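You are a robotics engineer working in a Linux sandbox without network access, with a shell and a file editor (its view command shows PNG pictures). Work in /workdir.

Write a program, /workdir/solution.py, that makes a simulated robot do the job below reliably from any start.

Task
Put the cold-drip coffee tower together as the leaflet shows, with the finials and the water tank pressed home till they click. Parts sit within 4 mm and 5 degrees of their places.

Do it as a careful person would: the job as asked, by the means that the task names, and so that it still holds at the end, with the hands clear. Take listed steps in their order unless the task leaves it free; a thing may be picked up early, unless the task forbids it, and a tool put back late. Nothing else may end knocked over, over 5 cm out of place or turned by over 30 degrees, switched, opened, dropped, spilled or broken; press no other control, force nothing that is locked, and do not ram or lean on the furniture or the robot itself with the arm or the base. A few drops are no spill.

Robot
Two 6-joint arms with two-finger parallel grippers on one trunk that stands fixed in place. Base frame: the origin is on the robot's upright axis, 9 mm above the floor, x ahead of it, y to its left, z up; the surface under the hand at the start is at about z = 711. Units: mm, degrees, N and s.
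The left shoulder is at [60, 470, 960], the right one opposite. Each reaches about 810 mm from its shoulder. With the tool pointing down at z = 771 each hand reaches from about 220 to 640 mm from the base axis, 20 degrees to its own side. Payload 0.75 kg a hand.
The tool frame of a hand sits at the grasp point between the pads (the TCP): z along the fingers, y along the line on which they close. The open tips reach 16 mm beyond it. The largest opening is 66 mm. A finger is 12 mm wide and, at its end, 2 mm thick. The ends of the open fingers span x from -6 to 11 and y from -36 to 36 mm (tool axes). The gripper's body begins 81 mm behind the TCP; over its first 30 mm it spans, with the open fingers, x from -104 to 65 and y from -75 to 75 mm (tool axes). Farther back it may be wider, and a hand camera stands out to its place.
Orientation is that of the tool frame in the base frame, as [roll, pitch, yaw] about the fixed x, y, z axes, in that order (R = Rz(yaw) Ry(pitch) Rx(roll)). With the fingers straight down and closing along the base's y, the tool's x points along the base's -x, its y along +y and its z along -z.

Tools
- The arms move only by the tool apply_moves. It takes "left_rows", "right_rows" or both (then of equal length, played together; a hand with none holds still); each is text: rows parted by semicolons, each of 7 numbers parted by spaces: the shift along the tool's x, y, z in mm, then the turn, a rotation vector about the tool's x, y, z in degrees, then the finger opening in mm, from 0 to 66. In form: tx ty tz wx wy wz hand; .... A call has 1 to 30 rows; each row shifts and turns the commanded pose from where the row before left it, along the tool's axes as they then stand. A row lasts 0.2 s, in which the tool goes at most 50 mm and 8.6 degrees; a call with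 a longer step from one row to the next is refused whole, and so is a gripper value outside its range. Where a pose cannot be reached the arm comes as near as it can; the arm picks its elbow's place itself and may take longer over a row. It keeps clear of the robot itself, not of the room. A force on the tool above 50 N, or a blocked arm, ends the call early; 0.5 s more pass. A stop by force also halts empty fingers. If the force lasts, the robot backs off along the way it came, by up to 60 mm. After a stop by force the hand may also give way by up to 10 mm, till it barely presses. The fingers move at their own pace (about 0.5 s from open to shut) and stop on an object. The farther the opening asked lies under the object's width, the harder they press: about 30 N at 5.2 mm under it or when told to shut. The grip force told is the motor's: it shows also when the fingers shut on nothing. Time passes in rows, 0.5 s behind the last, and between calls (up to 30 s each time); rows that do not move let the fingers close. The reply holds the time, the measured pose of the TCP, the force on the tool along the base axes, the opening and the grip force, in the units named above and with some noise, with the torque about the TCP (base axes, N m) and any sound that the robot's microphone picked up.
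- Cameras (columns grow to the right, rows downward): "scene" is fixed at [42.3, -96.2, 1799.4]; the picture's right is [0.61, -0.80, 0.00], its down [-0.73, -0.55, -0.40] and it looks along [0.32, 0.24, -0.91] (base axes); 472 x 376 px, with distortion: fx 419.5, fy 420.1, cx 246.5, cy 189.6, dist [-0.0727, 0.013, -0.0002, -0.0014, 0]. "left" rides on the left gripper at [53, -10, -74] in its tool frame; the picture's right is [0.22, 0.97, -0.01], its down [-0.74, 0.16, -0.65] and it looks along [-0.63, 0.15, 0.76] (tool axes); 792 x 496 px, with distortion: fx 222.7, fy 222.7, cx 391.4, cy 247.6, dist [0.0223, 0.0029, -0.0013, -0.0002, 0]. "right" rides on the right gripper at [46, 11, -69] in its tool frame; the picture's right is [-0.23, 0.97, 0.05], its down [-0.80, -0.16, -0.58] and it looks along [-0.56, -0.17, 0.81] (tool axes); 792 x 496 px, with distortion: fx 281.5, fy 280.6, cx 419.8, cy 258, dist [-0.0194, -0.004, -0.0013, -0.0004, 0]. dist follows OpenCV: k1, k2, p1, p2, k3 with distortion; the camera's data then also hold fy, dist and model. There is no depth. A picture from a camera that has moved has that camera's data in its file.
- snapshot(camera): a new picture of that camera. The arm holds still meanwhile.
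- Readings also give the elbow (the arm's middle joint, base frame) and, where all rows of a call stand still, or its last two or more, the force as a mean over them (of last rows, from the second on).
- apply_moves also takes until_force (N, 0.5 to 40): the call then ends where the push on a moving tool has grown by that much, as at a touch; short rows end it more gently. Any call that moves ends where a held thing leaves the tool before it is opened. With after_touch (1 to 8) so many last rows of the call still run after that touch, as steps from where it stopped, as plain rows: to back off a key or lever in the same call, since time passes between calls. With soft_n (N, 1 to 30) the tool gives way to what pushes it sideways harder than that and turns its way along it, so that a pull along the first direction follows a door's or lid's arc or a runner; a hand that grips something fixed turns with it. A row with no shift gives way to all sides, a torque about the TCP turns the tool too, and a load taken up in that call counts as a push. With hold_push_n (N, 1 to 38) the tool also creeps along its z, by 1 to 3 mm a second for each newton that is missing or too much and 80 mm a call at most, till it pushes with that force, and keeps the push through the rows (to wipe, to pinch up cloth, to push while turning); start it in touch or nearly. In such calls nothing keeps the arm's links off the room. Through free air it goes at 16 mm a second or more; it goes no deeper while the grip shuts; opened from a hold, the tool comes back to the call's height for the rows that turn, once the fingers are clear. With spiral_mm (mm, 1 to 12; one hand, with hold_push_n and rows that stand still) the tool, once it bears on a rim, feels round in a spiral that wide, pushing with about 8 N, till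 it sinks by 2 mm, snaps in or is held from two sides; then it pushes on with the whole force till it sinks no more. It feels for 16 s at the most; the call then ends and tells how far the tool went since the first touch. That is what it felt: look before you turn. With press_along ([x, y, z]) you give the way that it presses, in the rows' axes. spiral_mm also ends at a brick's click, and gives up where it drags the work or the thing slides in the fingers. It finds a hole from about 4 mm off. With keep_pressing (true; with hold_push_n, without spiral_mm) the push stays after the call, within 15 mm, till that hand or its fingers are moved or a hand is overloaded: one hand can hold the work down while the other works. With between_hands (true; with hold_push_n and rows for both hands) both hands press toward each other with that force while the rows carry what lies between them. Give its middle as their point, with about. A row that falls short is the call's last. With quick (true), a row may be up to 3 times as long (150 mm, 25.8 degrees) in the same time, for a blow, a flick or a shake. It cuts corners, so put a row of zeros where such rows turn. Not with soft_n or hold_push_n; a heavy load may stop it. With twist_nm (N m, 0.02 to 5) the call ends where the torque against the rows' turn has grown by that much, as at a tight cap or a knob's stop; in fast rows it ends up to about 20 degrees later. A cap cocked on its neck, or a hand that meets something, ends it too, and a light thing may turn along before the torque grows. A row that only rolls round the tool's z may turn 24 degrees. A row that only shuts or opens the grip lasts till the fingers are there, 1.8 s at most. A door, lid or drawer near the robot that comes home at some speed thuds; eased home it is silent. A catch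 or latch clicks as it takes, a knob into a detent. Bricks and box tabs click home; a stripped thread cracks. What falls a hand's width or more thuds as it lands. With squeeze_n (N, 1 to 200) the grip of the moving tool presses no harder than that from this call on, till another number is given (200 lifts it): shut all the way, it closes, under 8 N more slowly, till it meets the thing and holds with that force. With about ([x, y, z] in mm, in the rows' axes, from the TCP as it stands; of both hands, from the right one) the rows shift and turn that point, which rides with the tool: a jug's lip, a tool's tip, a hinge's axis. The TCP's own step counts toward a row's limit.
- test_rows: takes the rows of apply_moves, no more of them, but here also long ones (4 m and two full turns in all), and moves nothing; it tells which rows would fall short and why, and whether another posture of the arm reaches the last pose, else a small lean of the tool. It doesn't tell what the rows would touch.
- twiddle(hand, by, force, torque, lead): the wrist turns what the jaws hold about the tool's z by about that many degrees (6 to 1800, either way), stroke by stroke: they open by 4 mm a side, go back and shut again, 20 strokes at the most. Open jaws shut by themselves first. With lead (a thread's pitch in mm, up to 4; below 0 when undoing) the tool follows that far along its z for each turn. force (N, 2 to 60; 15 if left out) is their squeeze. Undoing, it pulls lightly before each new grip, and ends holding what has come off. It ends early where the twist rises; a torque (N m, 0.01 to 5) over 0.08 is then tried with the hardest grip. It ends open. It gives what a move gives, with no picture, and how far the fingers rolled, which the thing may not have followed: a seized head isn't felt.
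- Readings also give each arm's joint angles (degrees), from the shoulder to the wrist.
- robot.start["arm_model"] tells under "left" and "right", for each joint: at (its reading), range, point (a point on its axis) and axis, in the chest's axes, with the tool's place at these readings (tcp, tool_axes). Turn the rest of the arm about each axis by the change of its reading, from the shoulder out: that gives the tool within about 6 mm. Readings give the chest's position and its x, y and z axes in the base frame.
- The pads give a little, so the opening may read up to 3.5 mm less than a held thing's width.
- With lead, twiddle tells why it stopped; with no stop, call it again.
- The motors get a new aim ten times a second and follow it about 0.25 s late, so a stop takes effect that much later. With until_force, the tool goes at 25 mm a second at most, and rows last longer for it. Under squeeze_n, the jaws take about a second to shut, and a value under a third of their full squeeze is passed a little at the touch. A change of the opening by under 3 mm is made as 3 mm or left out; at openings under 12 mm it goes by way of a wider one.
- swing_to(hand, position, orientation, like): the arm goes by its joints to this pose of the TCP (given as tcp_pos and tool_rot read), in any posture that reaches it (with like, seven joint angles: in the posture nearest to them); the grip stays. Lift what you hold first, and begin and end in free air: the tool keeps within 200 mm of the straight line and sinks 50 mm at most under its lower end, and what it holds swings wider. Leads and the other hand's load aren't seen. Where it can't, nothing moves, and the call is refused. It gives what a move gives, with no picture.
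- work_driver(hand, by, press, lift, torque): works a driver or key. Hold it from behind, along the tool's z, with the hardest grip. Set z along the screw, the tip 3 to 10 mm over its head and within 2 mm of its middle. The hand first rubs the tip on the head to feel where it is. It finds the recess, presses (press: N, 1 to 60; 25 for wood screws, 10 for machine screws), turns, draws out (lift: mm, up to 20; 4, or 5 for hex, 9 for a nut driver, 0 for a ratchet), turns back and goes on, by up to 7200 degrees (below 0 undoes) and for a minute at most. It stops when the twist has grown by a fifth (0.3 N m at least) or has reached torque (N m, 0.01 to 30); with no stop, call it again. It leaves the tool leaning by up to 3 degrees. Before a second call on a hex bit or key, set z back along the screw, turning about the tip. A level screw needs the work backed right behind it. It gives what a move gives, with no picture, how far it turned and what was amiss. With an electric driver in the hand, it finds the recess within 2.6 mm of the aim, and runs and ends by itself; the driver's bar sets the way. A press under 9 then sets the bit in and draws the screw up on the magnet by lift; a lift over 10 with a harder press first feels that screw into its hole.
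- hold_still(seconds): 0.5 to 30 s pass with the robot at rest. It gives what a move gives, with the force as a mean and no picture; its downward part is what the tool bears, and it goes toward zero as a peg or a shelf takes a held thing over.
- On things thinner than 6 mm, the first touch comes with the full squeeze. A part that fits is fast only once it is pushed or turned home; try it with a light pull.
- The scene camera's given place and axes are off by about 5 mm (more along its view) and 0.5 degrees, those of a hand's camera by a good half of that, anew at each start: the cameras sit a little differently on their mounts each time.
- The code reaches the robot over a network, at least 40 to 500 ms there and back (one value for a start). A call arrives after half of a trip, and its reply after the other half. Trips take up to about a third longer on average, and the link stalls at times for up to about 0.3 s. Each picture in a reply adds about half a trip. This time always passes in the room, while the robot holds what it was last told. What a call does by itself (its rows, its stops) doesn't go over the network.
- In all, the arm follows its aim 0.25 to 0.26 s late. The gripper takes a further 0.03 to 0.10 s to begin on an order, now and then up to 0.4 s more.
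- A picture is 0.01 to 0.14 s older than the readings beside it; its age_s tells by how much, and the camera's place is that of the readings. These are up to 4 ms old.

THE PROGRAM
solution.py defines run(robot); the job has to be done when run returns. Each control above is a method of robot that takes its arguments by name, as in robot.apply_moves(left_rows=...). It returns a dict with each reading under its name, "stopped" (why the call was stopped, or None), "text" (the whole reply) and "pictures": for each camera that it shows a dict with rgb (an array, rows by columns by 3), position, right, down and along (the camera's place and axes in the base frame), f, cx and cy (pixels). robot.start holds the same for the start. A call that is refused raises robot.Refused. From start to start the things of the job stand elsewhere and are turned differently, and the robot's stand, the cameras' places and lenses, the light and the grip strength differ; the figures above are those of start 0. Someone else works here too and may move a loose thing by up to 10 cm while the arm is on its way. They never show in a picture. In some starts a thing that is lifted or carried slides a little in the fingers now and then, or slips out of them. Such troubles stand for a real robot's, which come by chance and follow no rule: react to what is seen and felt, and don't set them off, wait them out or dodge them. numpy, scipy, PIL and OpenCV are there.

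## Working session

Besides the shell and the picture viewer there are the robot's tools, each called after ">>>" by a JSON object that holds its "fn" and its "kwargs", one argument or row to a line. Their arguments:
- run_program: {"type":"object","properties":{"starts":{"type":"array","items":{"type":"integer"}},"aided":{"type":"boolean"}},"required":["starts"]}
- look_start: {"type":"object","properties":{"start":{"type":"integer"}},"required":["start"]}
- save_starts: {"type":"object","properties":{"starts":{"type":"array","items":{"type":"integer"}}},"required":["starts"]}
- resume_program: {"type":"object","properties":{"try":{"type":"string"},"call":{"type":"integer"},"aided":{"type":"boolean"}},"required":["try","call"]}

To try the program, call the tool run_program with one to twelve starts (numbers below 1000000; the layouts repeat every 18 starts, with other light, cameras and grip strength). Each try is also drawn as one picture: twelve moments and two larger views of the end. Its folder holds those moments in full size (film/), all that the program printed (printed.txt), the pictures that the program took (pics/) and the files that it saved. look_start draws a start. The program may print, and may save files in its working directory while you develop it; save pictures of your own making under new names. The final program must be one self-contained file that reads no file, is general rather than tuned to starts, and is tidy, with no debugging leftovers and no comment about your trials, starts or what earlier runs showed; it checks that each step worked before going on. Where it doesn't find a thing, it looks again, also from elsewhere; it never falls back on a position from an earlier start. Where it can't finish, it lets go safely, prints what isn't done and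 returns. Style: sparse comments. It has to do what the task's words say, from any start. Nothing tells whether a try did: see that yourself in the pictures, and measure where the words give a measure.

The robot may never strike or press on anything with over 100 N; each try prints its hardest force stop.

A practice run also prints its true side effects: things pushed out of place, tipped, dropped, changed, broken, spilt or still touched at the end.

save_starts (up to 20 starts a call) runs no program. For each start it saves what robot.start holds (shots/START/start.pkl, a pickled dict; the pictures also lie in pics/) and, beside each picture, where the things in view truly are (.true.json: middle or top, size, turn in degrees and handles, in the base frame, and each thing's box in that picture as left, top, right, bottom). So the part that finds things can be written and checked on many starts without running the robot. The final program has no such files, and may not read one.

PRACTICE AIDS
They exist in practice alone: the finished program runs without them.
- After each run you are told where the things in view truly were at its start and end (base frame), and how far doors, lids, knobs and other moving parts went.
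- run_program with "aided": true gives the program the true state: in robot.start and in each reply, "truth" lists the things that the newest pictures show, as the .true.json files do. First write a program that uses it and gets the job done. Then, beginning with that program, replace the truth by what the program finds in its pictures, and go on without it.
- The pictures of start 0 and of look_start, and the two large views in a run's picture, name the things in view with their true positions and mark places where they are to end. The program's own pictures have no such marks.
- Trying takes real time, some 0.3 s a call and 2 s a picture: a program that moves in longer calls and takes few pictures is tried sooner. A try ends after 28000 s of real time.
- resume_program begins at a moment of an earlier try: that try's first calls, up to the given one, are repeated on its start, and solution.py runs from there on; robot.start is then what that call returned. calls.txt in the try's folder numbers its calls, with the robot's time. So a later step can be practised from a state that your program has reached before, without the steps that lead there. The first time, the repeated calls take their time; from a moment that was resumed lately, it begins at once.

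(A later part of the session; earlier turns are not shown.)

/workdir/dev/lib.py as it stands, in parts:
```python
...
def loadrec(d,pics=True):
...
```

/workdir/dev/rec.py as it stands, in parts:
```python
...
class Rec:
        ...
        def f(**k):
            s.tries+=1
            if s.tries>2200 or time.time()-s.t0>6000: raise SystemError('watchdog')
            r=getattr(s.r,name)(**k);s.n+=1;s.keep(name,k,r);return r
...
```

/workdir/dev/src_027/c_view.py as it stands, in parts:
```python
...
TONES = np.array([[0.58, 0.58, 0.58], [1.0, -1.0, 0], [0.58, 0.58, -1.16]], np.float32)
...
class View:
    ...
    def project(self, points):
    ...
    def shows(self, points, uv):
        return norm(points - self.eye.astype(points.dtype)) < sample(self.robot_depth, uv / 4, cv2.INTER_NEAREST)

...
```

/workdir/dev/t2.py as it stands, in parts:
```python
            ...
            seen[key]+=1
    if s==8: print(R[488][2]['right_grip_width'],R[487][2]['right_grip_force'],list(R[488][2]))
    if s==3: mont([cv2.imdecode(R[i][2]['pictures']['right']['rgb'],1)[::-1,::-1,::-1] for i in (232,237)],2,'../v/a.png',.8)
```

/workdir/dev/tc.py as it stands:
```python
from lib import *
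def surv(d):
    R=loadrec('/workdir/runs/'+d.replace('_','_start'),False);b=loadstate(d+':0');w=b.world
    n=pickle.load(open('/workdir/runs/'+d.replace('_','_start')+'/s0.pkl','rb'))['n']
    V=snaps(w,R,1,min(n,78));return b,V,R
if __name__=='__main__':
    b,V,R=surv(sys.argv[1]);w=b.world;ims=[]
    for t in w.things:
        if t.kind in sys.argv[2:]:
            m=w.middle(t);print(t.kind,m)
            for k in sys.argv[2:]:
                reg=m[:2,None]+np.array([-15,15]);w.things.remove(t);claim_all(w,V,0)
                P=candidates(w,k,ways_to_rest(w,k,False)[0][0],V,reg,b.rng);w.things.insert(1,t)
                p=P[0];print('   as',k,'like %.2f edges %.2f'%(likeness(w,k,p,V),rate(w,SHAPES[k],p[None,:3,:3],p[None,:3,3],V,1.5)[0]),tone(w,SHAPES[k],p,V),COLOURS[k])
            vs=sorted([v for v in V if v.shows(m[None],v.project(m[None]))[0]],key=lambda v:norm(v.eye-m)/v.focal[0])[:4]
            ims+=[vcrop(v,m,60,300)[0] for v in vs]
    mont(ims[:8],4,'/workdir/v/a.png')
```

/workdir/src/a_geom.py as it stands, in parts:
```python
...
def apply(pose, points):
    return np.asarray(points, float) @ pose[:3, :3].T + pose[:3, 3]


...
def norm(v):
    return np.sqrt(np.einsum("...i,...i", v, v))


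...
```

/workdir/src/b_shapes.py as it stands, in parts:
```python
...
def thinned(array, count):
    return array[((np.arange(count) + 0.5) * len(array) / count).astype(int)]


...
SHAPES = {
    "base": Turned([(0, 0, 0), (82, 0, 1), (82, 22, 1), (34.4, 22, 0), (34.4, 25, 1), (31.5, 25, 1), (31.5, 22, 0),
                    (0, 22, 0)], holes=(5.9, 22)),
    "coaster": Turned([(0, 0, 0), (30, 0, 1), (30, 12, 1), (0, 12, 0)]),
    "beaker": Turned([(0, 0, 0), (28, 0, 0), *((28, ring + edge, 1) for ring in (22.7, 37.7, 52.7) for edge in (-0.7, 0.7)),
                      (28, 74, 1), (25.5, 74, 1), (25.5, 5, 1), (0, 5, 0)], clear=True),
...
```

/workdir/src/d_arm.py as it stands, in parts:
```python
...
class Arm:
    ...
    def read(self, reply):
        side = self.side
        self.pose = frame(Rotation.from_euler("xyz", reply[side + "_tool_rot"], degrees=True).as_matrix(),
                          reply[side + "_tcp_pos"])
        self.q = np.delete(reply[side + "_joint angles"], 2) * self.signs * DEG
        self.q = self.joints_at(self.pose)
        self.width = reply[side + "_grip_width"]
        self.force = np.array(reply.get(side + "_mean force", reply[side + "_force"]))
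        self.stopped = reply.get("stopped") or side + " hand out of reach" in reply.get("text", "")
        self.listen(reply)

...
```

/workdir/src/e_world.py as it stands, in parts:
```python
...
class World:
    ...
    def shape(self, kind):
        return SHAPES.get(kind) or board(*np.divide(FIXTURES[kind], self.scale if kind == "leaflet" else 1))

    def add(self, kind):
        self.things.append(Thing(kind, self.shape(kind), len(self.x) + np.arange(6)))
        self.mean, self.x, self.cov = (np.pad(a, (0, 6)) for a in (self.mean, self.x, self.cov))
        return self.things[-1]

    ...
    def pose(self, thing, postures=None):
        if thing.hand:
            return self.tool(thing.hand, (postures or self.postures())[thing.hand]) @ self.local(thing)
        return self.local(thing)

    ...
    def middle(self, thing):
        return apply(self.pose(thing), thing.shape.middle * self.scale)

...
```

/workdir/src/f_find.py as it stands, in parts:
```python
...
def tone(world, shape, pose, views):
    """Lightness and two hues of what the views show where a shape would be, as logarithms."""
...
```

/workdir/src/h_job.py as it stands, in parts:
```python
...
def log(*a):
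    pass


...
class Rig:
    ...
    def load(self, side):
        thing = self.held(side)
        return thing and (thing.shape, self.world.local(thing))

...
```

View /workdir/v/a.png

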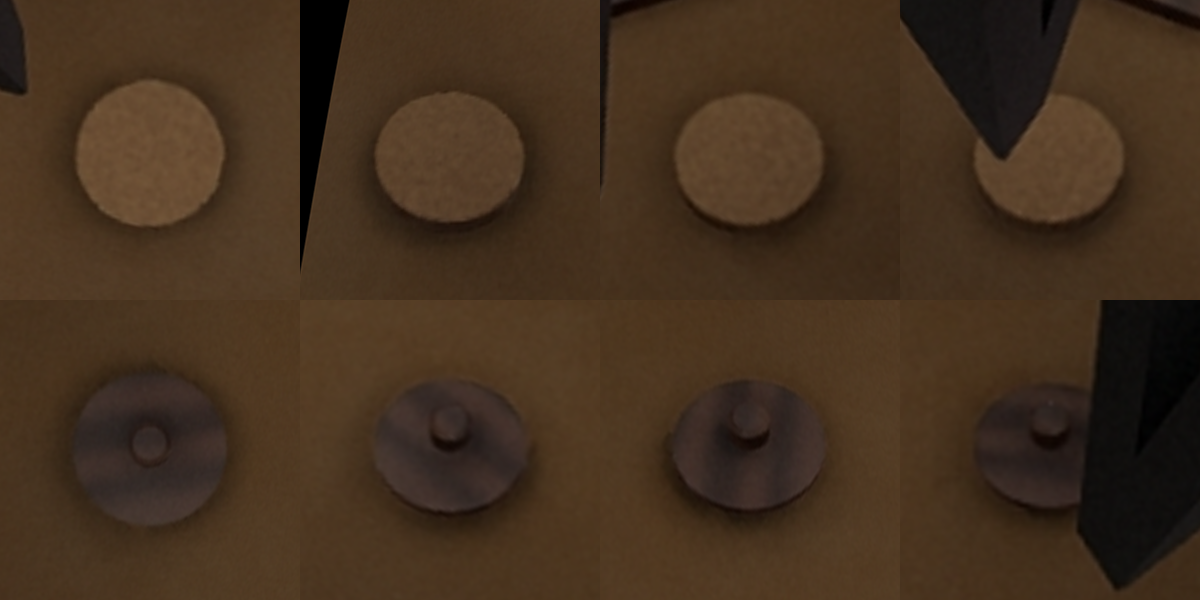

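```bash
cd /workdir && export OMP_NUM_THREADS=1 OPENBLAS_NUM_THREADS=1 && cat > dev/tones.py <<'E'
from tc import *
out=[]
runs=[f.split('/')[-2].replace('_start','_') for f in sorted(glob.glob('/workdir/runs/*/s0.pkl'))]
runs=[r for r in runs if int(r[:3])>=16];seen=set();runs=[r for r in runs[::-1] if not (r[4:] in seen or seen.add(r[4:]))]
for d in runs[int(sys.argv[1])::2]:
    try: b,V,R=surv(d)
    except Exception as e: print(d,repr(e));continue
    w=b.world
    for t in w.things:
        if t.kind in SHAPES or t.kind=='leaflet':
            for i,v in enumerate(V):
                P=apply(w.pose(t),thinned(t.shape.middle+.85*(t.shape.cloud-t.shape.middle),60)*w.scale)
                if norm(w.middle(t)-v.eye)<2.5*v.focal[0] and v.shows(P,v.project(P)).mean()>.6:
                    out.append((d,v.side,i,t.kind,tone(w,t.shape,w.pose(t),[v]),w.middle(t)))
    for i,v in enumerate(V): out.append((d,v.side,i,'all',np.median(np.log(v.rgb[::8,::8].reshape(-1,3)+12.)@TONES.T,0)/[1.74,1,1],v.eye))
pickle.dump(out,open('/workdir/dev/tones%s.pkl'%sys.argv[1],'wb'))
E
cd dev; (python3 tones.py 0 & python3 tones.py 1; wait); cat > tones2.py <<'E'
import pickle,numpy as np,collections
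np.set_printoptions(precision=2,suppress=True,linewidth=200)
D=sum((pickle.load(open('/workdir/dev/tones%d.pkl'%i,'rb')) for i in (0,1)),[])
G=collections.defaultdict(list)
for d,s,i,k,t,m in D:
    if d=='031_74': k={'lid':'coaster','coaster':'lid'}.get(k,k)
    G[d,s,k].append(t)
M={k:np.median(v,0) for k,v in G.items()}
kinds=sorted({k[2] for k in M})
for k in kinds:
    A=np.array([M[d,s,kk] for d,s,kk in M if kk==k]);B=np.array([M[d,s,kk]-M[d,s,'base'] for d,s,kk in M if kk==k and (d,s,'base') in M])
    W=np.mean([np.std(v,0) for (d,s,kk),v in G.items() if kk==k and len(v)>2],0)
    print('%-13s'%k,len(A),np.median(A,0),'sd',A.std(0),'| vs base',len(B),np.median(B,0),'sd',B.std(0),'max',np.abs(B-np.median(B,0)).max(0),'within',W)
print(sorted((round(M[d,s,k][0],2),d,s[0]) for d,s,k in M if k=='base')[:8])
print(sorted((round(M[d,s,k][0],2),d,s[0]) for d,s,k in M if k=='base')[-5:])
E
python3 tones2.py
```

```text
all           78 [4.71 0.09 0.18] sd [0.13 0.05 0.06] | vs base 78 [-0.03 -0.17 -0.19] sd [0.13 0.04 0.06] max [0.35 0.12 0.18] within [0.1  0.04 0.05]
base          78 [4.73 0.27 0.37] sd [0.17 0.05 0.09] | vs base 78 [0. 0. 0.] sd [0. 0. 0.] max [0. 0. 0.] within [0.07 0.02 0.02]
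beaker        58 [4.9  0.15 0.21] sd [0.44 0.09 0.08] | vs base 58 [ 0.14 -0.09 -0.12] sd [0.41 0.07 0.09] max [2.4  0.19 0.36] within [0.22 0.04 0.05]
coaster       58 [4.94 0.31 0.67] sd [0.16 0.06 0.13] | vs base 58 [0.28 0.03 0.31] sd [0.1  0.04 0.12] max [0.22 0.09 0.26] within [0.06 0.   0.01]
cup           66 [4.58 0.49 0.76] sd [0.29 0.1  0.21] | vs base 66 [-0.17  0.22  0.37] sd [0.24 0.09 0.21] max [1.23 0.28 0.57] within [0.11 0.04 0.08]
filter shelf  75 [4.65 0.24 0.34] sd [0.14 0.06 0.08] | vs base 75 [-0.08 -0.02 -0.04] sd [0.11 0.04 0.09] max [0.41 0.1  0.25] within [0.07 0.01 0.02]
finial        73 [4.56 0.38 1.  ] sd [0.15 0.08 0.18] | vs base 73 [-0.17  0.1   0.67] sd [0.15 0.07 0.17] max [0.36 0.23 0.4 ] within [0.16 0.06 0.11]
leaflet       61 [5.44 0.03 0.11] sd [0.13 0.04 0.07] | vs base 61 [ 0.67 -0.22 -0.24] sd [0.11 0.04 0.07] max [0.23 0.12 0.18] within [0.05 0.01 0.01]
lid           61 [4.51 0.28 0.38] sd [0.16 0.07 0.1 ] | vs base 61 [-0.21  0.    0.01] sd [0.12 0.05 0.08] max [0.28 0.14 0.24] within [0.09 0.02 0.04]
long post     75 [4.1  0.4  0.61] sd [0.37 0.11 0.18] | vs base 75 [-0.65  0.13  0.26] sd [0.35 0.1  0.2 ] max [1.71 0.41 0.74] within [0.32 0.07 0.12]
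short post    75 [4.62 0.33 0.66] sd [0.38 0.08 0.17] | vs base 75 [-0.11  0.06  0.3 ] sd [0.37 0.07 0.18] max [2.25 0.34 0.75] within [0.3  0.05 0.1 ]
sieve         69 [5.1  0.05 0.09] sd [0.41 0.08 0.15] | vs base 69 [ 0.36 -0.21 -0.27] sd [0.37 0.06 0.15] max [2.5  0.35 1.06] within [0.19 0.03 0.05]
spreader      63 [5.31 0.04 0.11] sd [0.42 0.05 0.06] | vs base 63 [ 0.63 -0.22 -0.24] sd [0.45 0.04 0.07] max [2.91 0.13 0.21] within [0.08 0.01 0.02]
tank          53 [ 4.95 -0.01 -0.06] sd [0.53 0.09 0.13] | vs base 53 [ 0.16 -0.29 -0.42] sd [0.49 0.09 0.14] max [2.42 0.33 0.62] within [0.1  0.03 0.03]
valve         57 [4.42 0.36 0.9 ] sd [0.5  0.16 0.31] | vs base 57 [-0.39  0.11  0.54] sd [0.45 0.17 0.31] max [1.59 0.44 1.  ] within [0.28 0.11 0.15]
valve shelf   74 [5.17 0.2  0.49] sd [0.19 0.07 0.11] | vs base 74 [ 0.44 -0.07  0.11] sd [0.13 0.05 0.09] max [0.55 0.11 0.24] within [0.05 0.01 0.01]
[(np.float64(4.14), '031_74', 'r'), (np.float64(4.38), '028_58', 'r'), (np.float64(4.41), '031_78', 'r'), (np.float64(4.43), '031_72', 'r'), (np.float64(4.44), '027_51', 'r'), (np.float64(4.47), '021_24', 'r'), (np.float64(4.47), '026_40', 'r'), (np.float64(4.5), '026_49', 'r')]
[(np.float64(4.97), '028_53', 'l'), (np.float64(4.97), '028_55', 'l'), (np.float64(5.02), '027_50', 'l'), (np.float64(5.11), '021_25', 'l'), (np.float64(5.12), '026_38', 'l')]
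```

```bash
cd /workdir/dev && cat >> tones2.py <<'E'
print()
mad=lambda A:1.48*np.median(np.abs(A-np.median(A,0)),0)
ref={k:np.median([M[x] for x in M if x[2]==k],0) for k in kinds}
for k in kinds:
    K=[(d,s) for d,s,kk in M if kk==k]
    c=lambda d,s,a,b:a*(M[d,s,'all']-ref['all'])+b*(M[d,s,'base']-ref['base'])
    print('%-13s'%k,*[mad(np.array([M[d,s,k]-c(d,s,a,b) for d,s in K])) for a,b in((0,0),(1,0),(0,1),(.5,.5))],np.median([M[d,s,k]-c(d,s,.5,.5) for d,s in K],0))
print(M['031_74','right','all'],M['031_74','left','all'])
E
python3 tones2.py | tail -17; cd ..; grep -n "" runs/031_start70/log.txt | sed -n '/SPREADER/,$p' | grep -v -E "inch|glide" | cut -d: -f2- | cut -c1-200 | head -70
```

```text
all           [0.09 0.06 0.05] [0. 0. 0.] [0.13 0.03 0.06] [0.06 0.02 0.03] [4.7  0.09 0.18]
base          [0.16 0.05 0.08] [0.13 0.03 0.06] [0. 0. 0.] [0.06 0.02 0.03] [4.74 0.26 0.37]
beaker        [0.12 0.1  0.09] [0.07 0.07 0.07] [0.16 0.07 0.08] [0.09 0.06 0.08] [4.89 0.16 0.22]
coaster       [0.14 0.07 0.15] [0.13 0.04 0.13] [0.11 0.04 0.11] [0.09 0.04 0.13] [4.99 0.29 0.66]
cup           [0.18 0.09 0.2 ] [0.14 0.09 0.18] [0.1  0.09 0.15] [0.1  0.08 0.17] [4.57 0.48 0.75]
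filter shelf  [0.17 0.06 0.09] [0.13 0.03 0.07] [0.1  0.04 0.09] [0.09 0.02 0.07] [4.65 0.23 0.33]
finial        [0.16 0.08 0.19] [0.12 0.08 0.2 ] [0.15 0.07 0.19] [0.1  0.06 0.19] [4.55 0.37 1.04]
leaflet       [0.09 0.04 0.06] [0.08 0.03 0.04] [0.13 0.03 0.06] [0.09 0.02 0.04] [5.39 0.04 0.12]
lid           [0.12 0.07 0.09] [0.11 0.05 0.07] [0.13 0.05 0.07] [0.12 0.05 0.05] [4.5  0.27 0.37]
long post     [0.16 0.08 0.13] [0.12 0.05 0.13] [0.13 0.06 0.15] [0.07 0.05 0.13] [4.09 0.39 0.61]
short post    [0.11 0.07 0.12] [0.11 0.04 0.13] [0.13 0.05 0.15] [0.09 0.04 0.14] [4.62 0.32 0.66]
sieve         [0.22 0.07 0.08] [0.22 0.04 0.05] [0.18 0.04 0.08] [0.18 0.04 0.05] [5.1  0.05 0.1 ]
spreader      [0.15 0.05 0.06] [0.12 0.02 0.03] [0.16 0.03 0.08] [0.11 0.02 0.05] [5.33 0.04 0.13]
tank          [0.15 0.06 0.08] [0.11 0.03 0.05] [0.15 0.04 0.07] [0.08 0.03 0.05] [ 4.92 -0.03 -0.06]
valve         [0.29 0.16 0.21] [0.25 0.15 0.23] [0.25 0.16 0.22] [0.24 0.15 0.21] [4.35 0.37 0.91]
valve shelf   [0.14 0.07 0.12] [0.15 0.06 0.1 ] [0.1  0.05 0.1 ] [0.11 0.04 0.09] [5.18 0.2  0.48]
[4.05 0.05 0.15] [4.49 0.05 0.16]
424/606 SPREADER right lean 20  cost 3.1 skew 0
429/606   obs spreader 1.38 tower 1.00 
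429/606    near
431/619   obs spreader 1.36 tower 1.00 
431/619    near leaflet 0.22/30
442/633   grip 64.6 of 64.6 [ 0.5  0.2 -0.1  0.1  0.3  0.5]
444/635   obs spreader 1.39 tower 1.00 
444/635   in hand [-0.4  0.4  0.2 -0.2  0.3  0.6]
444/635   to seat
451/635   obs spreader 0.92 tower 1.02 
451/635   in hand [-0.2  0.4  0.3 -0.2  0.2  0.6]
454/651   obs spreader 0.96 tower 1.05 
454/651   in hand [-0.5  0.4  0.3 -0.1  0.4  0.6]
461/660   at 0 [ 0.9  1.2 -0.  -0.1 -0.1  0.3]
463/660   obs spreader 1.00 tower 1.07 
463/660   in hand [-0.3  0.3  0.3 -0.2  0.4  0.6]
463/660   seen at [ 0.7  0.8 -0.2 -0.1 -0.1  0. ]
469/667     searched 0.13 0.22
469/667   obs spreader 0.13 tower 0.92 BAD
469/667   end [ 0.7  0.8 -0.2 -0.1 -0.1  0. ]
469/667 SPREADER left lean 10  cost 2.0 skew 0
474/667     searched 0.18 0.39
474/667   obs spreader 0.39 tower 1.00 BAD
474/667   LOST spreader [358.4  41.1 920. ] None
482/667    near valve 0.27/21
510/667    near
528/667   examined spreader 148:-6/0.28 72:-13/0.22 74:-15/0.20 105:-22/0.21 90:-24/0.17 24:-25/0.17 149:-25/0.09 90:-42/0.17
528/667   false spreader [594.2 -10.6  14.7] [-0.5  0.1 -0.9]
528/667    near
528/667    near
646/667    near
646/667    near
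646/667    near
646/667    near
655/667   examined spreader 40:28/0.62 47:14/0.44 47:13/0.45 144:10/0.46 148:7/0.42 48:7/0.40 47:5/0.41 23:-6/0.29
655/667   found spreader [221.1 315.8  23.7] [-0.7  0.1  0.8]
655/667 SPREADER left lean 70 up cost 10.5 skew 0
660/667     searched 0.11 0.16
660/667   obs spreader 0.11 tower 1.00 BAD
660/667   LOST spreader [221.1 315.8 740.9] None
664/1046    near long rack 0.16/38
677/1046    near long rack 0.30/116 tank 0.28/94
677/1046    near long rack 0.30/116 tank 0.28/94
677/1046    near long rack 0.30/116 tank 0.28/94
808/1046    near
808/1046    near
808/1046    near
808/1046    near
824/1046   examined spreader 55:42/0.62 55:40/0.60 52:25/0.51 43:17/0.43 55:-11/0.24 157:-15/0.22 27:-16/0.24 180:-18/0.20
824/1046   found spreader [185.9 254.5  19.8] [-0.8  0.1  0.6]
824/1046 SPREADER left lean 100 up cost 15.7 skew 0
830/1046     searched 0.27 0.43
830/1046   obs spreader 0.43 tower 1.00 BAD
830/1046   LOST spreader [185.9 254.5 737. ] None
838/1046    near valve shelf 0.23/54 short post 0.20/44 short post 0.28/50
848/1046    near valve shelf 0.23/54 short post 0.26/282 short post 0.19/187 finial 0.16/31 short post 0.14/277 stand 0.14/57 long rack 0.23/165
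855/1046   examined short post 0:65/1.02 0:48/0.85 0:27/0.62 97:10/0.46 107:4/0.43 89:3/0.37 90:2/0.36 90:0/0.34
855/1046   found short post [461.3 239.7  71.3] [-0.  0.  1.]
855/1046   stray short post [459.9 245.4  70.2] [0. 0. 1.]
855/1046    near short post 0.25/429 short post 0.09/308 finial 0.28/66 tank 0.26/67
872/1046   examined short post 0:53/0.68 0:50/0.65 90:33/0.62 0:16/0.43 93:8/0.39 88:3/0.35 94:2/0.35 90:-2/0.32
872/1046   found short post [459.  199.6  70.8] [-0.  0.  1.]
872/1046   stray short post [458.4 205.   70.1] [0. 0. 1.]
872/1046    near short post 0.21/585 tank 0.20/170
1002/1046    near short post 0.20/837 finial 0.19/330 finial 0.28/591
1011/1046   examined spreader 121:4/0.41
1011/1046   false spreader [632.3 217.6  21.9] [-0.8  0.1 -0.5]
1011/1046    near short post 0.18/937 finial 0.19/330 finial 0.28/631
1011/1046    near short post 0.18/937 finial 0.19/330 finial 0.28/631
1011/1046    near short post 0.18/937 finial 0.19/330 finial 0.28/631
```

View /workdir/runs/031_start70/film.png

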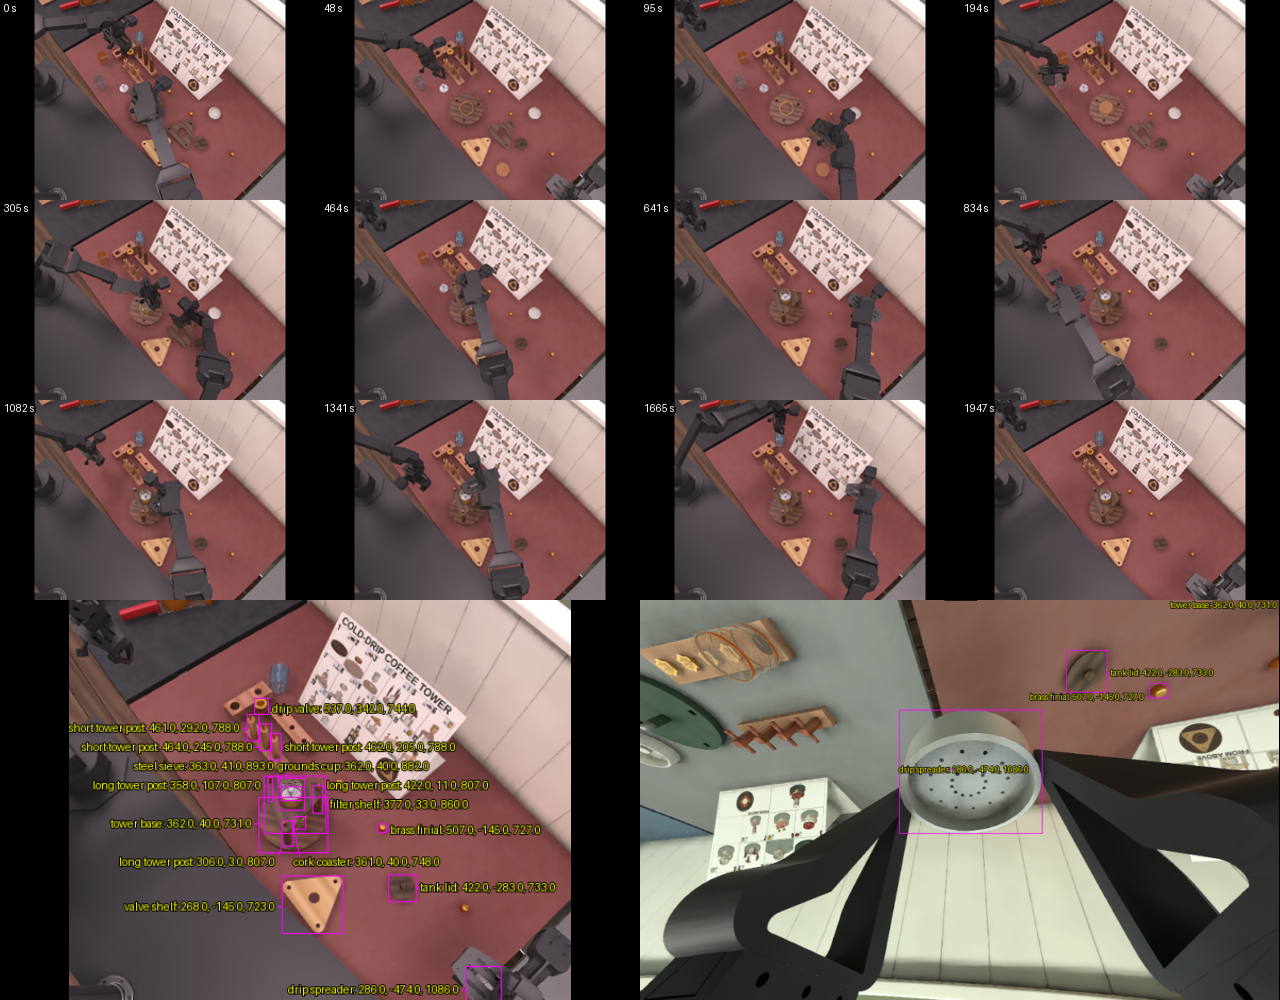

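```bash
cd /workdir/dev && export OMP_NUM_THREADS=1 OPENBLAS_NUM_THREADS=1 && cat > tg.py <<'E'
from lib import *
def show(d,lo,hi,s):
    R=loadrec('/workdir/runs/'+d.replace('_','_start'),False)
    for n in range(lo,hi):
        k,a,r=R[n]
        if s+'_grip_width' in r and (s+'_rows' in a or a.get('hand')==s): print(n,k,[x.split()[-1] for x in a.get(s+'_rows','').split(';') if x.strip()][-2:],r[s+'_grip_width'],r[s+'_grip_force'],r[s+'_force'],r[s+'_tcp_pos'][2])
show('031_70',429,444,'right');show('031_70',459,486,'right')
E
python3 tg.py; cd ..; grep -h "grip 6[0-9]" runs/02[1-8]*/log.txt runs/031*/log.txt | awk '{print $3,$5}' | sort -rn | head -24 | tr '\n' ';'; grep -h "^[0-9/]* missing" runs/02[1-8]*/log.txt runs/031*/log.txt | awk '{printf "%.3f ",$(NF-2)}' | tr ' ' '\n' | sort | tr '\n' ' '; sed -n '/^GRIPS/,/^class /p' src/g_plan.py
```

```text
430 apply_moves ['66.0000', '66.0000'] 66.1 0.0 [0.1, -0.4, 1.2] 757.6
432 apply_moves ['66.0000', '66.0000'] 66.1 0.0 [-4.2, -3.2, 2.6] 754.2
433 apply_moves ['66.0000', '66.0000'] 66.1 0.0 [0.1, 0.0, 1.8] 747.4
434 apply_moves ['66.0000', '66.0000'] 66.1 0.1 [0.9, 1.1, 2.0] 744.7
435 apply_moves ['66.0000', '66.0000'] 66.1 0.0 [1.2, 0.7, 1.9] 742.9
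436 apply_moves ['66.0000', '66.0000'] 66.1 0.1 [-2.9, -1.7, 2.1] 741.2
437 apply_moves ['66.0000', '66.0000'] 66.1 0.1 [-5.7, -1.8, 1.8] 739.7
438 apply_moves ['66.0000', '66.0000'] 66.1 0.1 [-5.8, -2.2, 2.1] 741.0
439 apply_moves ['66.0000', '66.0000'] 66.1 0.1 [-5.2, -2.4, 0.6] 741.2
440 apply_moves ['66.0000', '66.0000'] 66.1 0.1 [-5.9, -2.1, 1.5] 740.9
441 apply_moves ['66.0000', '66.0000'] 66.1 0.0 [-5.7, -3.1, 1.6] 741.1
442 apply_moves ['0.0000', '0.0000'] 64.6 33.3 [-3.9, -2.2, 1.2] 741.1
443 apply_moves ['0.0000', '0.0000'] 64.6 32.6 [4.9, 2.1, -3.2] 773.7
459 apply_moves ['0.0000', '0.0000'] 64.6 33.0 [0.1, -0.4, 1.1] 940.7
460 apply_moves ['0.0000', '0.0000'] 64.6 32.6 [0.2, 1.4, 1.6] 939.7
461 apply_moves ['0.0000', '0.0000'] 64.6 32.4 [0.5, 2.2, 4.0] 938.5
464 apply_moves ['66.0000', '66.0000'] 66.1 0.0 [2.3, 2.5, 3.8] 937.8
465 apply_moves ['66.0000', '66.0000'] 66.1 0.2 [1.3, 1.8, -2.1] 941.0
466 apply_moves ['66.0000', '66.0000'] 66.1 0.0 [0.1, -0.4, -3.3] 975.3
467 apply_moves ['66.0000', '66.0000'] 66.1 0.1 [0.5, -0.5, -3.0] 975.4
470 apply_moves ['66.0000', '66.0000'] 66.1 0.0 [2.8, 5.3, -0.6] 997.4
471 swing_to [] 66.1 0.0 [2.4, 0.6, 1.5] 1099.6
480 swing_to [] 66.1 0.0 [-2.4, -2.1, 0.6] 895.3
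64.6 64.6;64.6 64.6;64.4 64.6;64.1 64.4;64.1 64.0;64.1 64.0;64.0 64.3;64.0 64.1;64.0 64.1;63.7 64.0;63.6 64.0;63.5 63.9;63.2 64.6;63.2 64.6;63.2 64.4;63.2 64.4;63.1 64.6;63.0 64.3;63.0 64.3;62.9 64.0;62.9 64.0;62.9 64.0;62.9 63.9;62.9 63.9;0.939 0.940 0.946 0.947 0.952 0.952 0.958 0.964 0.994 0.994 0.998 0.999 0.999 1.008 1.008 1.008 1.010 1.010 1.010 1.012 1.014 1.014 1.015 1.029 1.029 1.039 1.063 1.066 1.066 1.066 1.067 1.067 1.068 1.068 1.072 1.073 1.076 1.076 GRIPS = {"coaster": [(9.3, 30, 12), (6, 30, 10)], "beaker": [(58, 28, 9), (35, 28, 11), (12, 28, 11)],
         "long post": [(105, 10, 10), (113, 10, 12), (85, 10, 11), (55, 10, 11), (24, 10, 12), (141, 4, 12)],
         "cup": [(54, 27, 9), (28, 27, 11)], "sieve": [(36.5, 6.5, 11), (18, 3, 11)], "spreader": [(10, 30, 11), (6, 30, 12)],
         "short post": [(73, 10, 10), (80, 10, 12), (55, 10, 11), (32, 10, 11), (9, 10, 12), (100, 4, 12)],
         "finial": [(9, 9, 11)], "valve": [(39, 16.8, 9), (33, 16.8, 12)],
         "tank": [(61, 28.5, 2), (74, 28.5, 9), (40, 28.5, 9)], "lid": [(21, 8, 11), (7.5, 30, 11), (7.5, 30, 5)]}
# The favourite angle between the fingers and a part's axis, where that isn't 20 degrees.
LEANS = {"coaster": 10, "long post": 30, "sieve": 10, "spreader": 10, "short post": 30, "tank": 60}
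# Tilts from which these parts drop back on their foot when they are let go on the table.
TILTS = {"sieve": (20, 35), "lid": (25, 45, 60, 73)}
ROLLERS = ("long post", "short post", "finial")
SHELF_PAD, WALL_GAP = 12.0, 40.0
SIGHT_LINES = np.array([(0, -14, 0), (0, -7, 0), (0, 0, 0), (0, 7, 0), (0, 14, 0), (-20, 0, -15), (-40, 0, -20)])
WORST, DETOUR, LONGEST_PUSH = 30.0, 5.0, 90

Grasp = namedtuple("Grasp", "side pose width pad usual")
Station = namedtuple("Station", "pose grip above slide opening q cost")
Option = namedtuple("Option", "cost grasp stations")
Stroke = namedtuple("Stroke", "side start above q end shift")


class Trouble(Exception):
```

```bash
cd /workdir && sed -n '/^class Trouble/,/^class Room/p' src/g_plan.py; sed -n '/^def grasps/,$p' src/g_plan.py | head -330; grep -n "^FINGER" -B2 -A22 src/*.py
```

```text
class Trouble(Exception):
    pass


def other(side):
    return HANDS[side == "left"]


def holds(thing):
    """Ways to hold a part: (awkwardness, the tool's axes, the point between the pads, width, pad, whether it's usual)."""
    if thing.kind not in GRIPS:
        outer, bore = POST_CIRCLE / 2 + thing.shape.rounding, thing.shape.bore
        places, leans, favourite = [([0, -(outer + bore) / 2, 6.5], outer - bore, SHELF_PAD)], range(-30, 31, 10), 0
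    else:
        places = [(UP * height, 2 * radius, pad) for height, radius, pad in GRIPS[thing.kind]]
        leans, favourite = range(0, 171, 10), LEANS.get(thing.kind, 20)
    for (i, place), lean, roll in itertools.product(enumerate(places), leans, (0, np.pi)):
        cost = ((abs(lean) - favourite) / 25) ** 2 + bool(roll and lean) * (0.5 + abs(lean) / 40)
        yield min(cost, 6 + cost / 6) + 3 * bool(i), tool_rot(np.pi * (lean < 0), abs(lean) * DEG, roll), *place, not i
    for roll in (-np.pi / 2, np.pi / 2) * (thing.kind == "finial"):
        yield 12, tool_rot(0, np.pi / 2, roll), thing.shape.middle, thing.shape.height, 12, False


def grasps(thing, side, scale):
    """Tool poses in the part's frame; each stands for all its turns about the part's axis."""
    for cost, rot, at, width, pad, usual in holds(thing):
        pose = frame(rot, np.multiply(at, scale) - pad * rot[:, 2])
        if min(solid.distance(unapply(pose, thing.shape.cloud * scale)).min() for solid in PALM) > 8:
            failures = sum(old.side == side and norm(gap(old.pose, pose) * [1, 1, 1, 57, 57, 57]) < 15 for old in thing.failed)
            yield Option(cost + 2 * failures, Grasp(side, pose, width * scale, pad, usual), ())


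def spins(thing):
    return [frame(rot_z(a * DEG)) for a in range(0, 360, 15 if thing.kind in GRIPS else 120)]


def skews(thing, grasp, pose):
    """Tool poses in a part's frame from which the closing fingers turn it into a grasp, with the angles."""
    middle = frame(None, apply(grasp.pose, grasp.pad * UP))
    turns = thing.kind in ROLLERS and abs(pose[2, 2]) < 0.4 and abs(grasp.pose[2, 1]) < 0.5
    return [(middle @ frame(rot_x(angle * DEG)) @ inverse(middle) @ grasp.pose, abs(angle))
            for angle in (-18, 18, -36, 36) if turns]


def landing(world, thing, pose):
    """Where a part comes to rest that is let go on the table in this pose."""
    if lies_flat(world, thing, pose):
        return pose
    slip = unit(pose[:3, 2] * [1, 1, 0]) * (1 - pose[2, 2]) * thing.shape.radius * 0.9
    return frame(None, np.r_[(pose[:3, 3] - slip)[:2], world.table])


def span(width):
    return min(WIDEST, width + 12)


def strain(q):
    """How awkward a posture is for fine work."""
    room = np.minimum(q - LIMITS[0], LIMITS[1] - q) / DEG
    if room.min() < 0 or abs(q[4]) < 10 * DEG:
        return np.inf
    return (np.exp(-room / 9).sum() * 3 + 6 * np.exp(-(abs(q[4]) / DEG - 10) / 7)
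            + 0.25 * q[3] ** 2 + 0.06 * q[5] ** 2)


class Room:
def grasps(thing, side, scale):
    """Tool poses in the part's frame; each stands for all its turns about the part's axis."""
    for cost, rot, at, width, pad, usual in holds(thing):
        pose = frame(rot, np.multiply(at, scale) - pad * rot[:, 2])
        if min(solid.distance(unapply(pose, thing.shape.cloud * scale)).min() for solid in PALM) > 8:
            failures = sum(old.side == side and norm(gap(old.pose, pose) * [1, 1, 1, 57, 57, 57]) < 15 for old in thing.failed)
            yield Option(cost + 2 * failures, Grasp(side, pose, width * scale, pad, usual), ())


def spins(thing):
    return [frame(rot_z(a * DEG)) for a in range(0, 360, 15 if thing.kind in GRIPS else 120)]


def skews(thing, grasp, pose):
    """Tool poses in a part's frame from which the closing fingers turn it into a grasp, with the angles."""
    middle = frame(None, apply(grasp.pose, grasp.pad * UP))
    turns = thing.kind in ROLLERS and abs(pose[2, 2]) < 0.4 and abs(grasp.pose[2, 1]) < 0.5
    return [(middle @ frame(rot_x(angle * DEG)) @ inverse(middle) @ grasp.pose, abs(angle))
            for angle in (-18, 18, -36, 36) if turns]


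def landing(world, thing, pose):
    """Where a part comes to rest that is let go on the table in this pose."""
    if lies_flat(world, thing, pose):
        return pose
    slip = unit(pose[:3, 2] * [1, 1, 0]) * (1 - pose[2, 2]) * thing.shape.radius * 0.9
    return frame(None, np.r_[(pose[:3, 3] - slip)[:2], world.table])


def span(width):
    return min(WIDEST, width + 12)


def strain(q):
    """How awkward a posture is for fine work."""
    room = np.minimum(q - LIMITS[0], LIMITS[1] - q) / DEG
    if room.min() < 0 or abs(q[4]) < 10 * DEG:
        return np.inf
    return (np.exp(-room / 9).sum() * 3 + 6 * np.exp(-(abs(q[4]) / DEG - 10) / 7)
            + 0.25 * q[3] ** 2 + 0.06 * q[5] ** 2)


class Room:
    """What one arm and its load have to keep clear of."""

    def __init__(self, world, side, without=(), other_arm=()):
        self.world, self.side = world, side
        clouds = [world.cloud(thing) for thing in world.things if thing not in without and thing.hand != side]
        far = other(side)
        for q in other_arm:
            clouds += [apply(pose, solid.cloud) for solid, pose in
                       hand_solids(world.tool(far, q), world.arms[far].width) + link_solids(far, q)]
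        self.clouds = clouds = clouds + world.shunned
        self.middles = np.array([cloud.mean(0) for cloud in clouds])
        self.extents = np.array([norm(cloud - cloud.mean(0)).max() for cloud in clouds])
        # The table's top, and the wall behind the leaflet.
        self.bounds = np.r_[UP, -world.table][None]
        for leaflet in world.all("leaflet"):
            front = unit(world.pose(leaflet)[:3, 2] * [1, 1, 0])
            self.bounds = np.vstack([self.bounds, np.r_[front, WALL_GAP - (world.cloud(leaflet) @ front).min()]])

    def distance(self, solid, pose, scale=1.0):
        middle, extent = apply(pose, solid.middle * scale), solid.extent * scale + 45
        own = apply(pose, solid.cloud * scale)
        least = min((own @ self.bounds[:, :3].T + self.bounds[:, 3]).min(), 45)
        if middle[0] - extent < PLATE_EDGE:
            least = min(least, PLATE.distance(own).min())
        for i in np.flatnonzero(norm(self.middles - middle) < self.extents + extent):
            points = self.clouds[i][norm(self.clouds[i] - middle) < extent]
            if len(points):
                least = min(least, solid.distance(unapply(pose, points) / scale).min() * scale)
        return least

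    def off_body(self, q, opening):
        tool = chain(self.side, q)[0]
        if PLATE.distance(tool[:3, 3]) > 280:
            return np.inf
        hand = np.vstack([apply(pose, solid.cloud) for solid, pose in hand_solids(tool, opening)])
        return min(solid.distance(hand).min() for solid in BODY) - PLATE_MARGIN

    def clearances(self, q, opening):
        """Free space round the fingers, and round the rest of the arm."""
        solids = hand_solids(self.world.tool(self.side, q), opening) + link_solids(self.side, q)[1:]
        found = [(solid is FINGER[0], self.distance(solid, pose)) for solid, pose in solids]
        return min(d for tip, d in found if tip), min(self.off_body(q, opening), *(d for tip, d in found if not tip))

    def clearance(self, q, opening, load=None):
        least = min(self.clearances(q, opening))
        if load:
            shape, local = load
            least = min(least, self.distance(shape, self.world.tool(self.side, q) @ local, self.world.scale))
        return least

    def slide(self, thing, grasp, tool, q):
        """The level shift by which the hand goes in and out round a part that nearly fills it or lies by the plate."""
        back = unit(np.cross(tool[:3, 1], UP))
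        back *= np.sign(back[0] if tool[0, 3] < PLATE_EDGE + 110 else back @ (SHOULDER[self.side] - tool[:3, 3]))
        for far in [16 * (grasp.width > WIDEST - 7)] + [30, 45, 60] * (thing.kind in GRIPS):
            column = (self.world.joints(self.side, shifted(tool, far * back + rise * UP), q) for rise in range(0, 120, 20))
            if tool[0, 3] > PLATE_EDGE + 170 or all(self.off_body(at, span(grasp.width)) > 4 for at in column):
                return far * back
        return None

    def way_out(self, tool, q, opening, load, bound, leeway=0.0):
        """The cost of rising from a pose into free air, straight up or else backward, and where that ends."""
        for slant in (0, 0.8):
            for rise in range(35, 180, 20):
                above = shifted(tool, rise * (UP - slant * unit(tool[:3, 2] * [1, 1, 0])))
                high = self.world.joints(self.side, above, q)
                cost = strain(high) / 2 + 5 * slant
                if cost >= bound or min(self.clearances(high, opening)) + leeway < 4:
                    break
                if self.clearance(high, opening, load) > 24:
                    return cost, above
        return np.inf, None

    def station(self, thing, grasp, pose, bound, sunk, taking):
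        """The best way for the hand to stand at a part in this pose, and where above that it is free."""
        world, side, best, options = self.world, self.side, None, []
        leeway = 2.0 if thing.hand == side else 0.0
        overhang = PLATE_EDGE + 30 - apply(pose, thing.shape.cloud * world.scale)[:, 0].min()
        for spin, (grip, skew) in itertools.product(spins(thing), [(grasp.pose, 0)] + skews(thing, grasp, pose) * taking):
            tool = pose @ spin @ grip
            if abs(tool[2, 1]) < 0.55 and tool[2, 2] < 0.4:
                q = world.joints(side, tool, HOME / 2)
                options.append((strain(q) + 8 * tool[2, 1] ** 2 + skew / 4, len(options), tool, q, grip, grasp.width + skew / 3))
        for cost, _, tool, q, grip, girth in sorted(options):
            if cost >= bound:
                break
            for opening in (span(girth), span(girth - 6)):
                fingers, rest = self.clearances(q, opening)
                if not -3 < fingers < 1.5:
                    break
                cost += 1.5
            slide = self.slide(thing, grasp, tool, q) if fingers + leeway >= 0.5 and rest + leeway >= 4 else None
            if slide is None:
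                continue
            if slide.any() and min(self.clearances(world.joints(side, shifted(tool, slide), q), opening)) < -leeway:
                continue
            cost += 3 * np.exp(-max(fingers, 0) / 3) + 6 * np.exp(-(rest - 4) / 6) + max(0, norm(slide) - 16) / 15
            start = shifted(tool, [max(overhang, slide[0], 0), 0, sunk])
            extra, above = self.way_out(start, q, opening, (thing.shape, inverse(grasp.pose)), bound - cost, leeway)
            if cost + extra < bound:
                bound = cost + extra
                best = Station(tool, grip, above, slide, opening, q, bound)
        return best

    def route(self, start, goal, opening, load, barred, rng):
        """Postures to swing through, with as wide a margin as there is room for."""
        world, side, stops = self.world, self.side, []
        for share in (0, 1, 0.3, 0.65):
            q = start + share * (goal - start)
            tool = world.tool(side, q)
            for rise, back in ((60, 0), (130, 0), (130, 50), (230, 0), (220, 100), (40, 110), (130, 200)):
                stops.append(world.joints(side, shifted(tool, rise * UP - back * rot_z(q[0])[:, 0]), q))
            stops += [np.r_[q[0], HOME[1:]], np.r_[q[0], HOME[1:3], q[3:]], np.r_[q[0], np.radians([-35, 95, 0, 70, 0])]]
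        for margin in (35, 24, 14):
            stops = [q for q in stops if (q > LIMITS[0]).all() and (q < LIMITS[1]).all()]
            way = self.shortest([start, goal] + stops, opening, load, barred, margin)
            if way:
                return way
            stops += [q + 0.25 * rng.normal(size=6) for q in stops[:20]]
        raise Trouble("the %s arm has no free way" % side)

    def shortest(self, nodes, opening, load, barred, margin):
        """The shortest way from the first posture to the second by way of the others, or None. A load is kept low."""
        free = [min(margin, self.clearance(q, opening, load) - 5) for q in nodes[:2]] + [margin] * len(nodes)
        blocked = [any(np.allclose(q, bad, atol=0.03) for bad in barred) for q in nodes]
        heights = np.array([chain(self.side, q)[0][2, 3] for q in nodes])
        tolls = 0.5 + bool(load) * ((heights - heights[:2].max()).clip(0) / 50 + (heights - heights[:2].min()).clip(0) / 400)

        def clear(a, b):
            path = np.linspace(nodes[a], nodes[b], int(np.abs(nodes[b] - nodes[a]) @ [20, 20, 15, 8, 8, 4]) + 3)
            track = np.array([chain(self.side, q)[0][:3, 3] for q in path])
            needed = np.minimum(free[a] + 0.1 * norm(track - track[0]), free[b] + 0.1 * norm(track - track[-1]))
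            return (track[:, 2].min() > track[[0, -1], 2].min() - 40
                    and all(self.clearance(q, opening, load) >= min(least, margin) for q, least in zip(path, needed)))

        queue, reached = [(0.0, 0.0, [0])], set()
        while queue:
            _, length, way = heapq.heappop(queue)
            if way[-1] in reached or (len(way) > 1 and not clear(*way[-2:])):
                continue
            if way[-1] == 1:
                return [nodes[i] for i in way[1:]]
            reached.add(way[-1])
            for i, q in enumerate(nodes):
                if not blocked[i] or (i == 1 and len(way) > 1):
                    further = length + tolls[i] + np.abs(q - nodes[way[-1]]).max()
                    heapq.heappush(queue, (further + np.abs(nodes[1] - q).max(), further, way + [i]))
        return None


class Planner:
    """Chooses hand, grasp and stations for taking one part to a pose, by way of the table if need be."""

    def __init__(self, world, thing, mat, without=None):
        self.world, self.thing, self.mat = world, thing, mat
        self.rooms = {side: Room(world, side, [thing, without]) for side in HANDS}
        self.bare = [option for side in HANDS for option in grasps(thing, side, world.scale)]

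    def best(self, options, pose, sunk=0.0, bound=WORST):
        """The cheapest of the options once it also has to stand at this pose, or None."""
        found = None
        for cost, grasp, stations in sorted(options, key=lambda option: option.cost):
            taking = not (stations or self.thing.hand)
            station = cost < bound and self.rooms[grasp.side].station(self.thing, grasp, pose, bound - cost, sunk, taking)
            if station:
                bound = cost + station.cost
                found = Option(bound, grasp, stations + (station,))
        return found

    def every(self, pose, sunk=0.0):
        """The options that can stand at this pose; unusual ones only if there are few others."""
        found = []
        for usual in (True, False):
            if len(found) < 6:
                found += filter(None, (self.best([option], pose, sunk) for option in self.bare if option.grasp.usual == usual))
        return found

    def effort(self):
        option = self.best(self.bare, self.world.pose(self.thing))
        return option.cost if option else 2 * WORST

    def starts(self):
        thing = self.thing
        if thing.hand:
            return [Option(0.0, thing.grasp._replace(pose=inverse(self.world.local(thing))), ())]
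        return self.every(self.world.pose(thing))

    def spots(self, mat):
        """Poses in which the part could wait on the table."""
        world, shape, scale = self.world, self.thing.shape, self.world.scale
        taken = np.vstack([world.cloud(thing) for thing in world.things if thing is not self.thing])
        free = cKDTree(taken[:, :2]).query(mat[:, :2])[0] - shape.extent * scale
        reach = np.array([norm((mat - SHOULDER[side])[:, :2]) for side in HANDS])
        places = []
        for awkward in [reach.max(0)] * 5 + list(np.abs(reach - 450)):
            score = awkward - 2 * np.minimum(free, 60) + 1e4 * (free < 6)
            places.append(mat[np.argmin(score + sum(1e3 * (norm(mat - place) < 70) for place in places))])
        now = self.thing.lean
        ways = [(lean, period) for lean, _, period in shape.rests()
                if (shape.stands if not lean else 85 * DEG < lean < max(now, np.pi / 2) + 0.1 or abs(lean - now) < 0.1)]
        ways += [(tilt * DEG, 2 * np.pi) for tilt in TILTS.get(self.thing.kind, ()) if now > 0.5]
        for (lean, period), place in itertools.product(sorted(ways), places * bool(free.max() >= 6)):
            for angle in np.arange(0, period + 1e-6 * (not period), 45 * DEG):
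                rot = rot_z(angle) @ rot_y(lean)
                yield frame(rot, np.r_[(place - rot @ shape.middle * scale)[:2], world.table + shape.depth(lean) * scale])

    def park(self):
        """The option for setting the part down well away from the tower, and the spot."""
        away = norm((self.mat - self.world.pose(self.world.all("base")[0])[:3, 3])[:, :2]) > 200 + self.thing.shape.extent
        starts = self.starts()
        found = [(self.best(starts, spot), spot) for spot in self.spots(self.mat[away])]
        found = [(option, spot) for option, spot in found if option]
        if not found:
            raise Trouble("there is no room to put the %s down" % self.thing.kind)
        return min(found, key=lambda entry: entry[0].cost - 10 * entry[1][2, 2])

    def plan(self, goal, sunk, rng):
        """The option to carry out next, and the spot on the table where it ends, unless it ends at the goal."""
        starts = self.starts()
        chosen, via = self.best(starts, goal, sunk), None
        bound = chosen.cost - DETOUR if chosen else 2 * WORST
        if bound > DETOUR:
            ends, spots = self.every(goal, sunk), list(self.spots(self.mat))
            least = min([option.cost for option in ends] + [bound])
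            for spot in spots:
                first = self.best(starts, spot, 0, bound - least)
                second = first and self.best(ends, landing(self.world, self.thing, spot), 0, bound - first.cost)
                if second:
                    chosen, via, bound = first, spot, first.cost + second.cost
            for spot in sorted(spots, key=lambda spot: 0.1 * rng.random() - spot[2, 2]):
                if ends and not chosen:
                    chosen, via = self.best(starts, spot), spot
        if not chosen:
            raise Trouble("no hand can bring the %s to its place" % self.thing.kind)
        return chosen, via

    def pusher(self, point, way):
        """The best way for shut fingers to come down behind a point and push on: (free length, side, pose, above, posture)."""
        world, options, best = self.world, [], (0,)
        for side, heading, tilt, roll in itertools.product(HANDS, range(0, 360, 30), (5, 25, 42, 56), range(0, 360, 90)):
            rot = tool_rot(heading * DEG, tilt * DEG, roll * DEG)
            tool = frame(rot, point - 16 * rot[:, 2])
            options.append((strain(world.joints(side, tool, HOME / 2)) + tilt / 20, len(options), side, tool))
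        rooms = {side: Room(world, side) for side in HANDS}
        for (cost, _, side, tool), back in itertools.product(sorted(options), (12, 28)):
            if cost > WORST or best[0] == LONGEST_PUSH:
                break
            start, q = shifted(tool, -back * way), world.joints(side, tool, HOME / 2)

            def free(room, by):
                return np.greater(room.clearances(world.joints(side, shifted(start, by), q), 0), (0.5, 4)).all()

            if free(rooms[side], 0) and free(rooms[side], 20 * UP):
                lengths = range(0, LONGEST_PUSH + 1, 15)
                far = max(itertools.takewhile(lambda far: free(self.rooms[side], (far + back - 6) * way), lengths), default=0)
                above = rooms[side].way_out(start, q, 0, None, WORST)[1] if far > best[0] else None
                if above is not None:
                    best = far, side, start, above, q
        return best

    def stroke(self):
        """The straight push that leaves the part easiest to take, or None."""
        world, shape = self.world, self.thing.shape
        pose, cloud, others = world.pose(self.thing), world.cloud(self.thing), np.vstack(self.rooms["left"].clouds)
        middle, foot, best, bound = cloud.mean(0), cloud[:, 2].min(), None, WORST
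        for angle in bearing(pose[:3, 2]) + np.radians(np.arange(0, 360, 30)):
            way, along = rot_z(angle)[:, 0], (cloud - middle) @ rot_z(angle)
            gaps = [shape.distance(unapply(shifted(pose, far * way), others) / world.scale).min()
                    for far in range(0, LONGEST_PUSH + 1, 5)]
            room = 5 * len(list(itertools.takewhile(lambda free: free > min(gaps[0], 4) - 1.5, gaps[1:])))
            rear = along[np.argmin(along[:, 0] + 3 * np.abs(along[:, 1]))]
            point = np.r_[(middle + rear[0] * way)[:2], np.clip(middle[2] + rear[2] - 8, foot + 4.5, foot + 20)]
            reach, *pusher = self.pusher(point, way) if room >= 30 else (0,)
            for far in range(30, min(room, reach) + 1, 15):
                after = self.best(self.bare, shifted(pose, far * way), 0, bound - far / 30)
                if after:
                    bound, best = after.cost + far / 30, Stroke(*pusher, point + (far - 6) * way, far * way)
        return best


def viewpoint(world, side, target, other_arm, steep, load):
    """A posture from which this hand's camera has a near, free and fresh view of a point, or None."""
    room, far, options = Room(world, side, other_arm=other_arm), other(side), []
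    poses = {thing: world.pose(thing) for thing in world.things if not thing.hand}
    solids = hand_solids(world.tool(far, other_arm[-1]), world.arms[far].width) + [(PLATE, np.eye(4))]
    for distance, height, swerve in itertools.product((190, 240, 300, 380), (20, 32, 45, 60), range(-160, 161, 20)):
        heading = bearing(target - SHOULDER[side]) + swerve * DEG
src/b_shapes.py-243-
src/b_shapes.py-244-# The finger on the tool's +y side, with the grip shut.
src/b_shapes.py:245:FINGER = [Convex([(4, 0.5, 17), (-5, -0.3, 15), (4, 2, 17), (-5, 2, 15), (15, 6, -38), (15, 24, -37),
src/b_shapes.py-246-                  (-30, 7, -53), (-24, 24, -37), (-30, 26, -53)]),
src/b_shapes.py-247-          Convex([(x, y, z) for y in (7, 27) for x, z in
src/b_shapes.py-248-                  ((15, -39), (22, -47), (23, -53), (18, -59), (-28, -59), (-30, -53))]),
src/b_shapes.py-249-          block((-23, 15), (8, 27), (-58, -90))]
src/b_shapes.py-250-PALM = [block((-28, 28), (-77, 77), (-111, -80)), block((20, 68), (-32, 32), (-102, -68)),
src/b_shapes.py-251-        Convex([(x, y, z) for y in (-25, 25) for x, z in ((-20, -81), (-80, -83), (-128, -104), (-128, -152), (-20, -152))]),
src/b_shapes.py-252-        block((-42, 38), (-40, 40), (-228, -108))]
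src/b_shapes.py-253-LINK = block((-28, 28), (-35, 35), (-30, 325))
src/b_shapes.py-254-# The plate that carries the arms juts out over the table, and the robot keeps its hands a margin away from it.
src/b_shapes.py-255-PLATE_EDGE, PLATE_MARGIN = 170, 14
src/b_shapes.py-256-PLATE = block((-300, PLATE_EDGE), (-600, 600), (768, 833))
src/b_shapes.py-257-BODY = [PLATE] + [block((x - 65, x + 65), (y - 65, y + 65), (833, z + 40)) for x, y, z in SHOULDER.values()]
src/b_shapes.py-258-
src/b_shapes.py-259-
src/b_shapes.py-260-def hand_solids(tool, opening):
src/b_shapes.py-261-    jaws = [tool @ frame(np.diag([1, sign, 1]), [0, sign * opening / 2, 0]) for sign in (1, -1)]
src/b_shapes.py-262-    return [(solid, jaw) for jaw in jaws for solid in FINGER] + [(solid, tool) for solid in PALM]
src/b_shapes.py-263-
src/b_shapes.py-264-
src/b_shapes.py-265-def link_solids(side, q):
src/b_shapes.py-266-    _, points, _ = chain(side, q)
src/b_shapes.py-267-    return [(LINK, frame(rot_z(q[0]) @ rot_y(q[1] + bend), start)) for start, bend in
```

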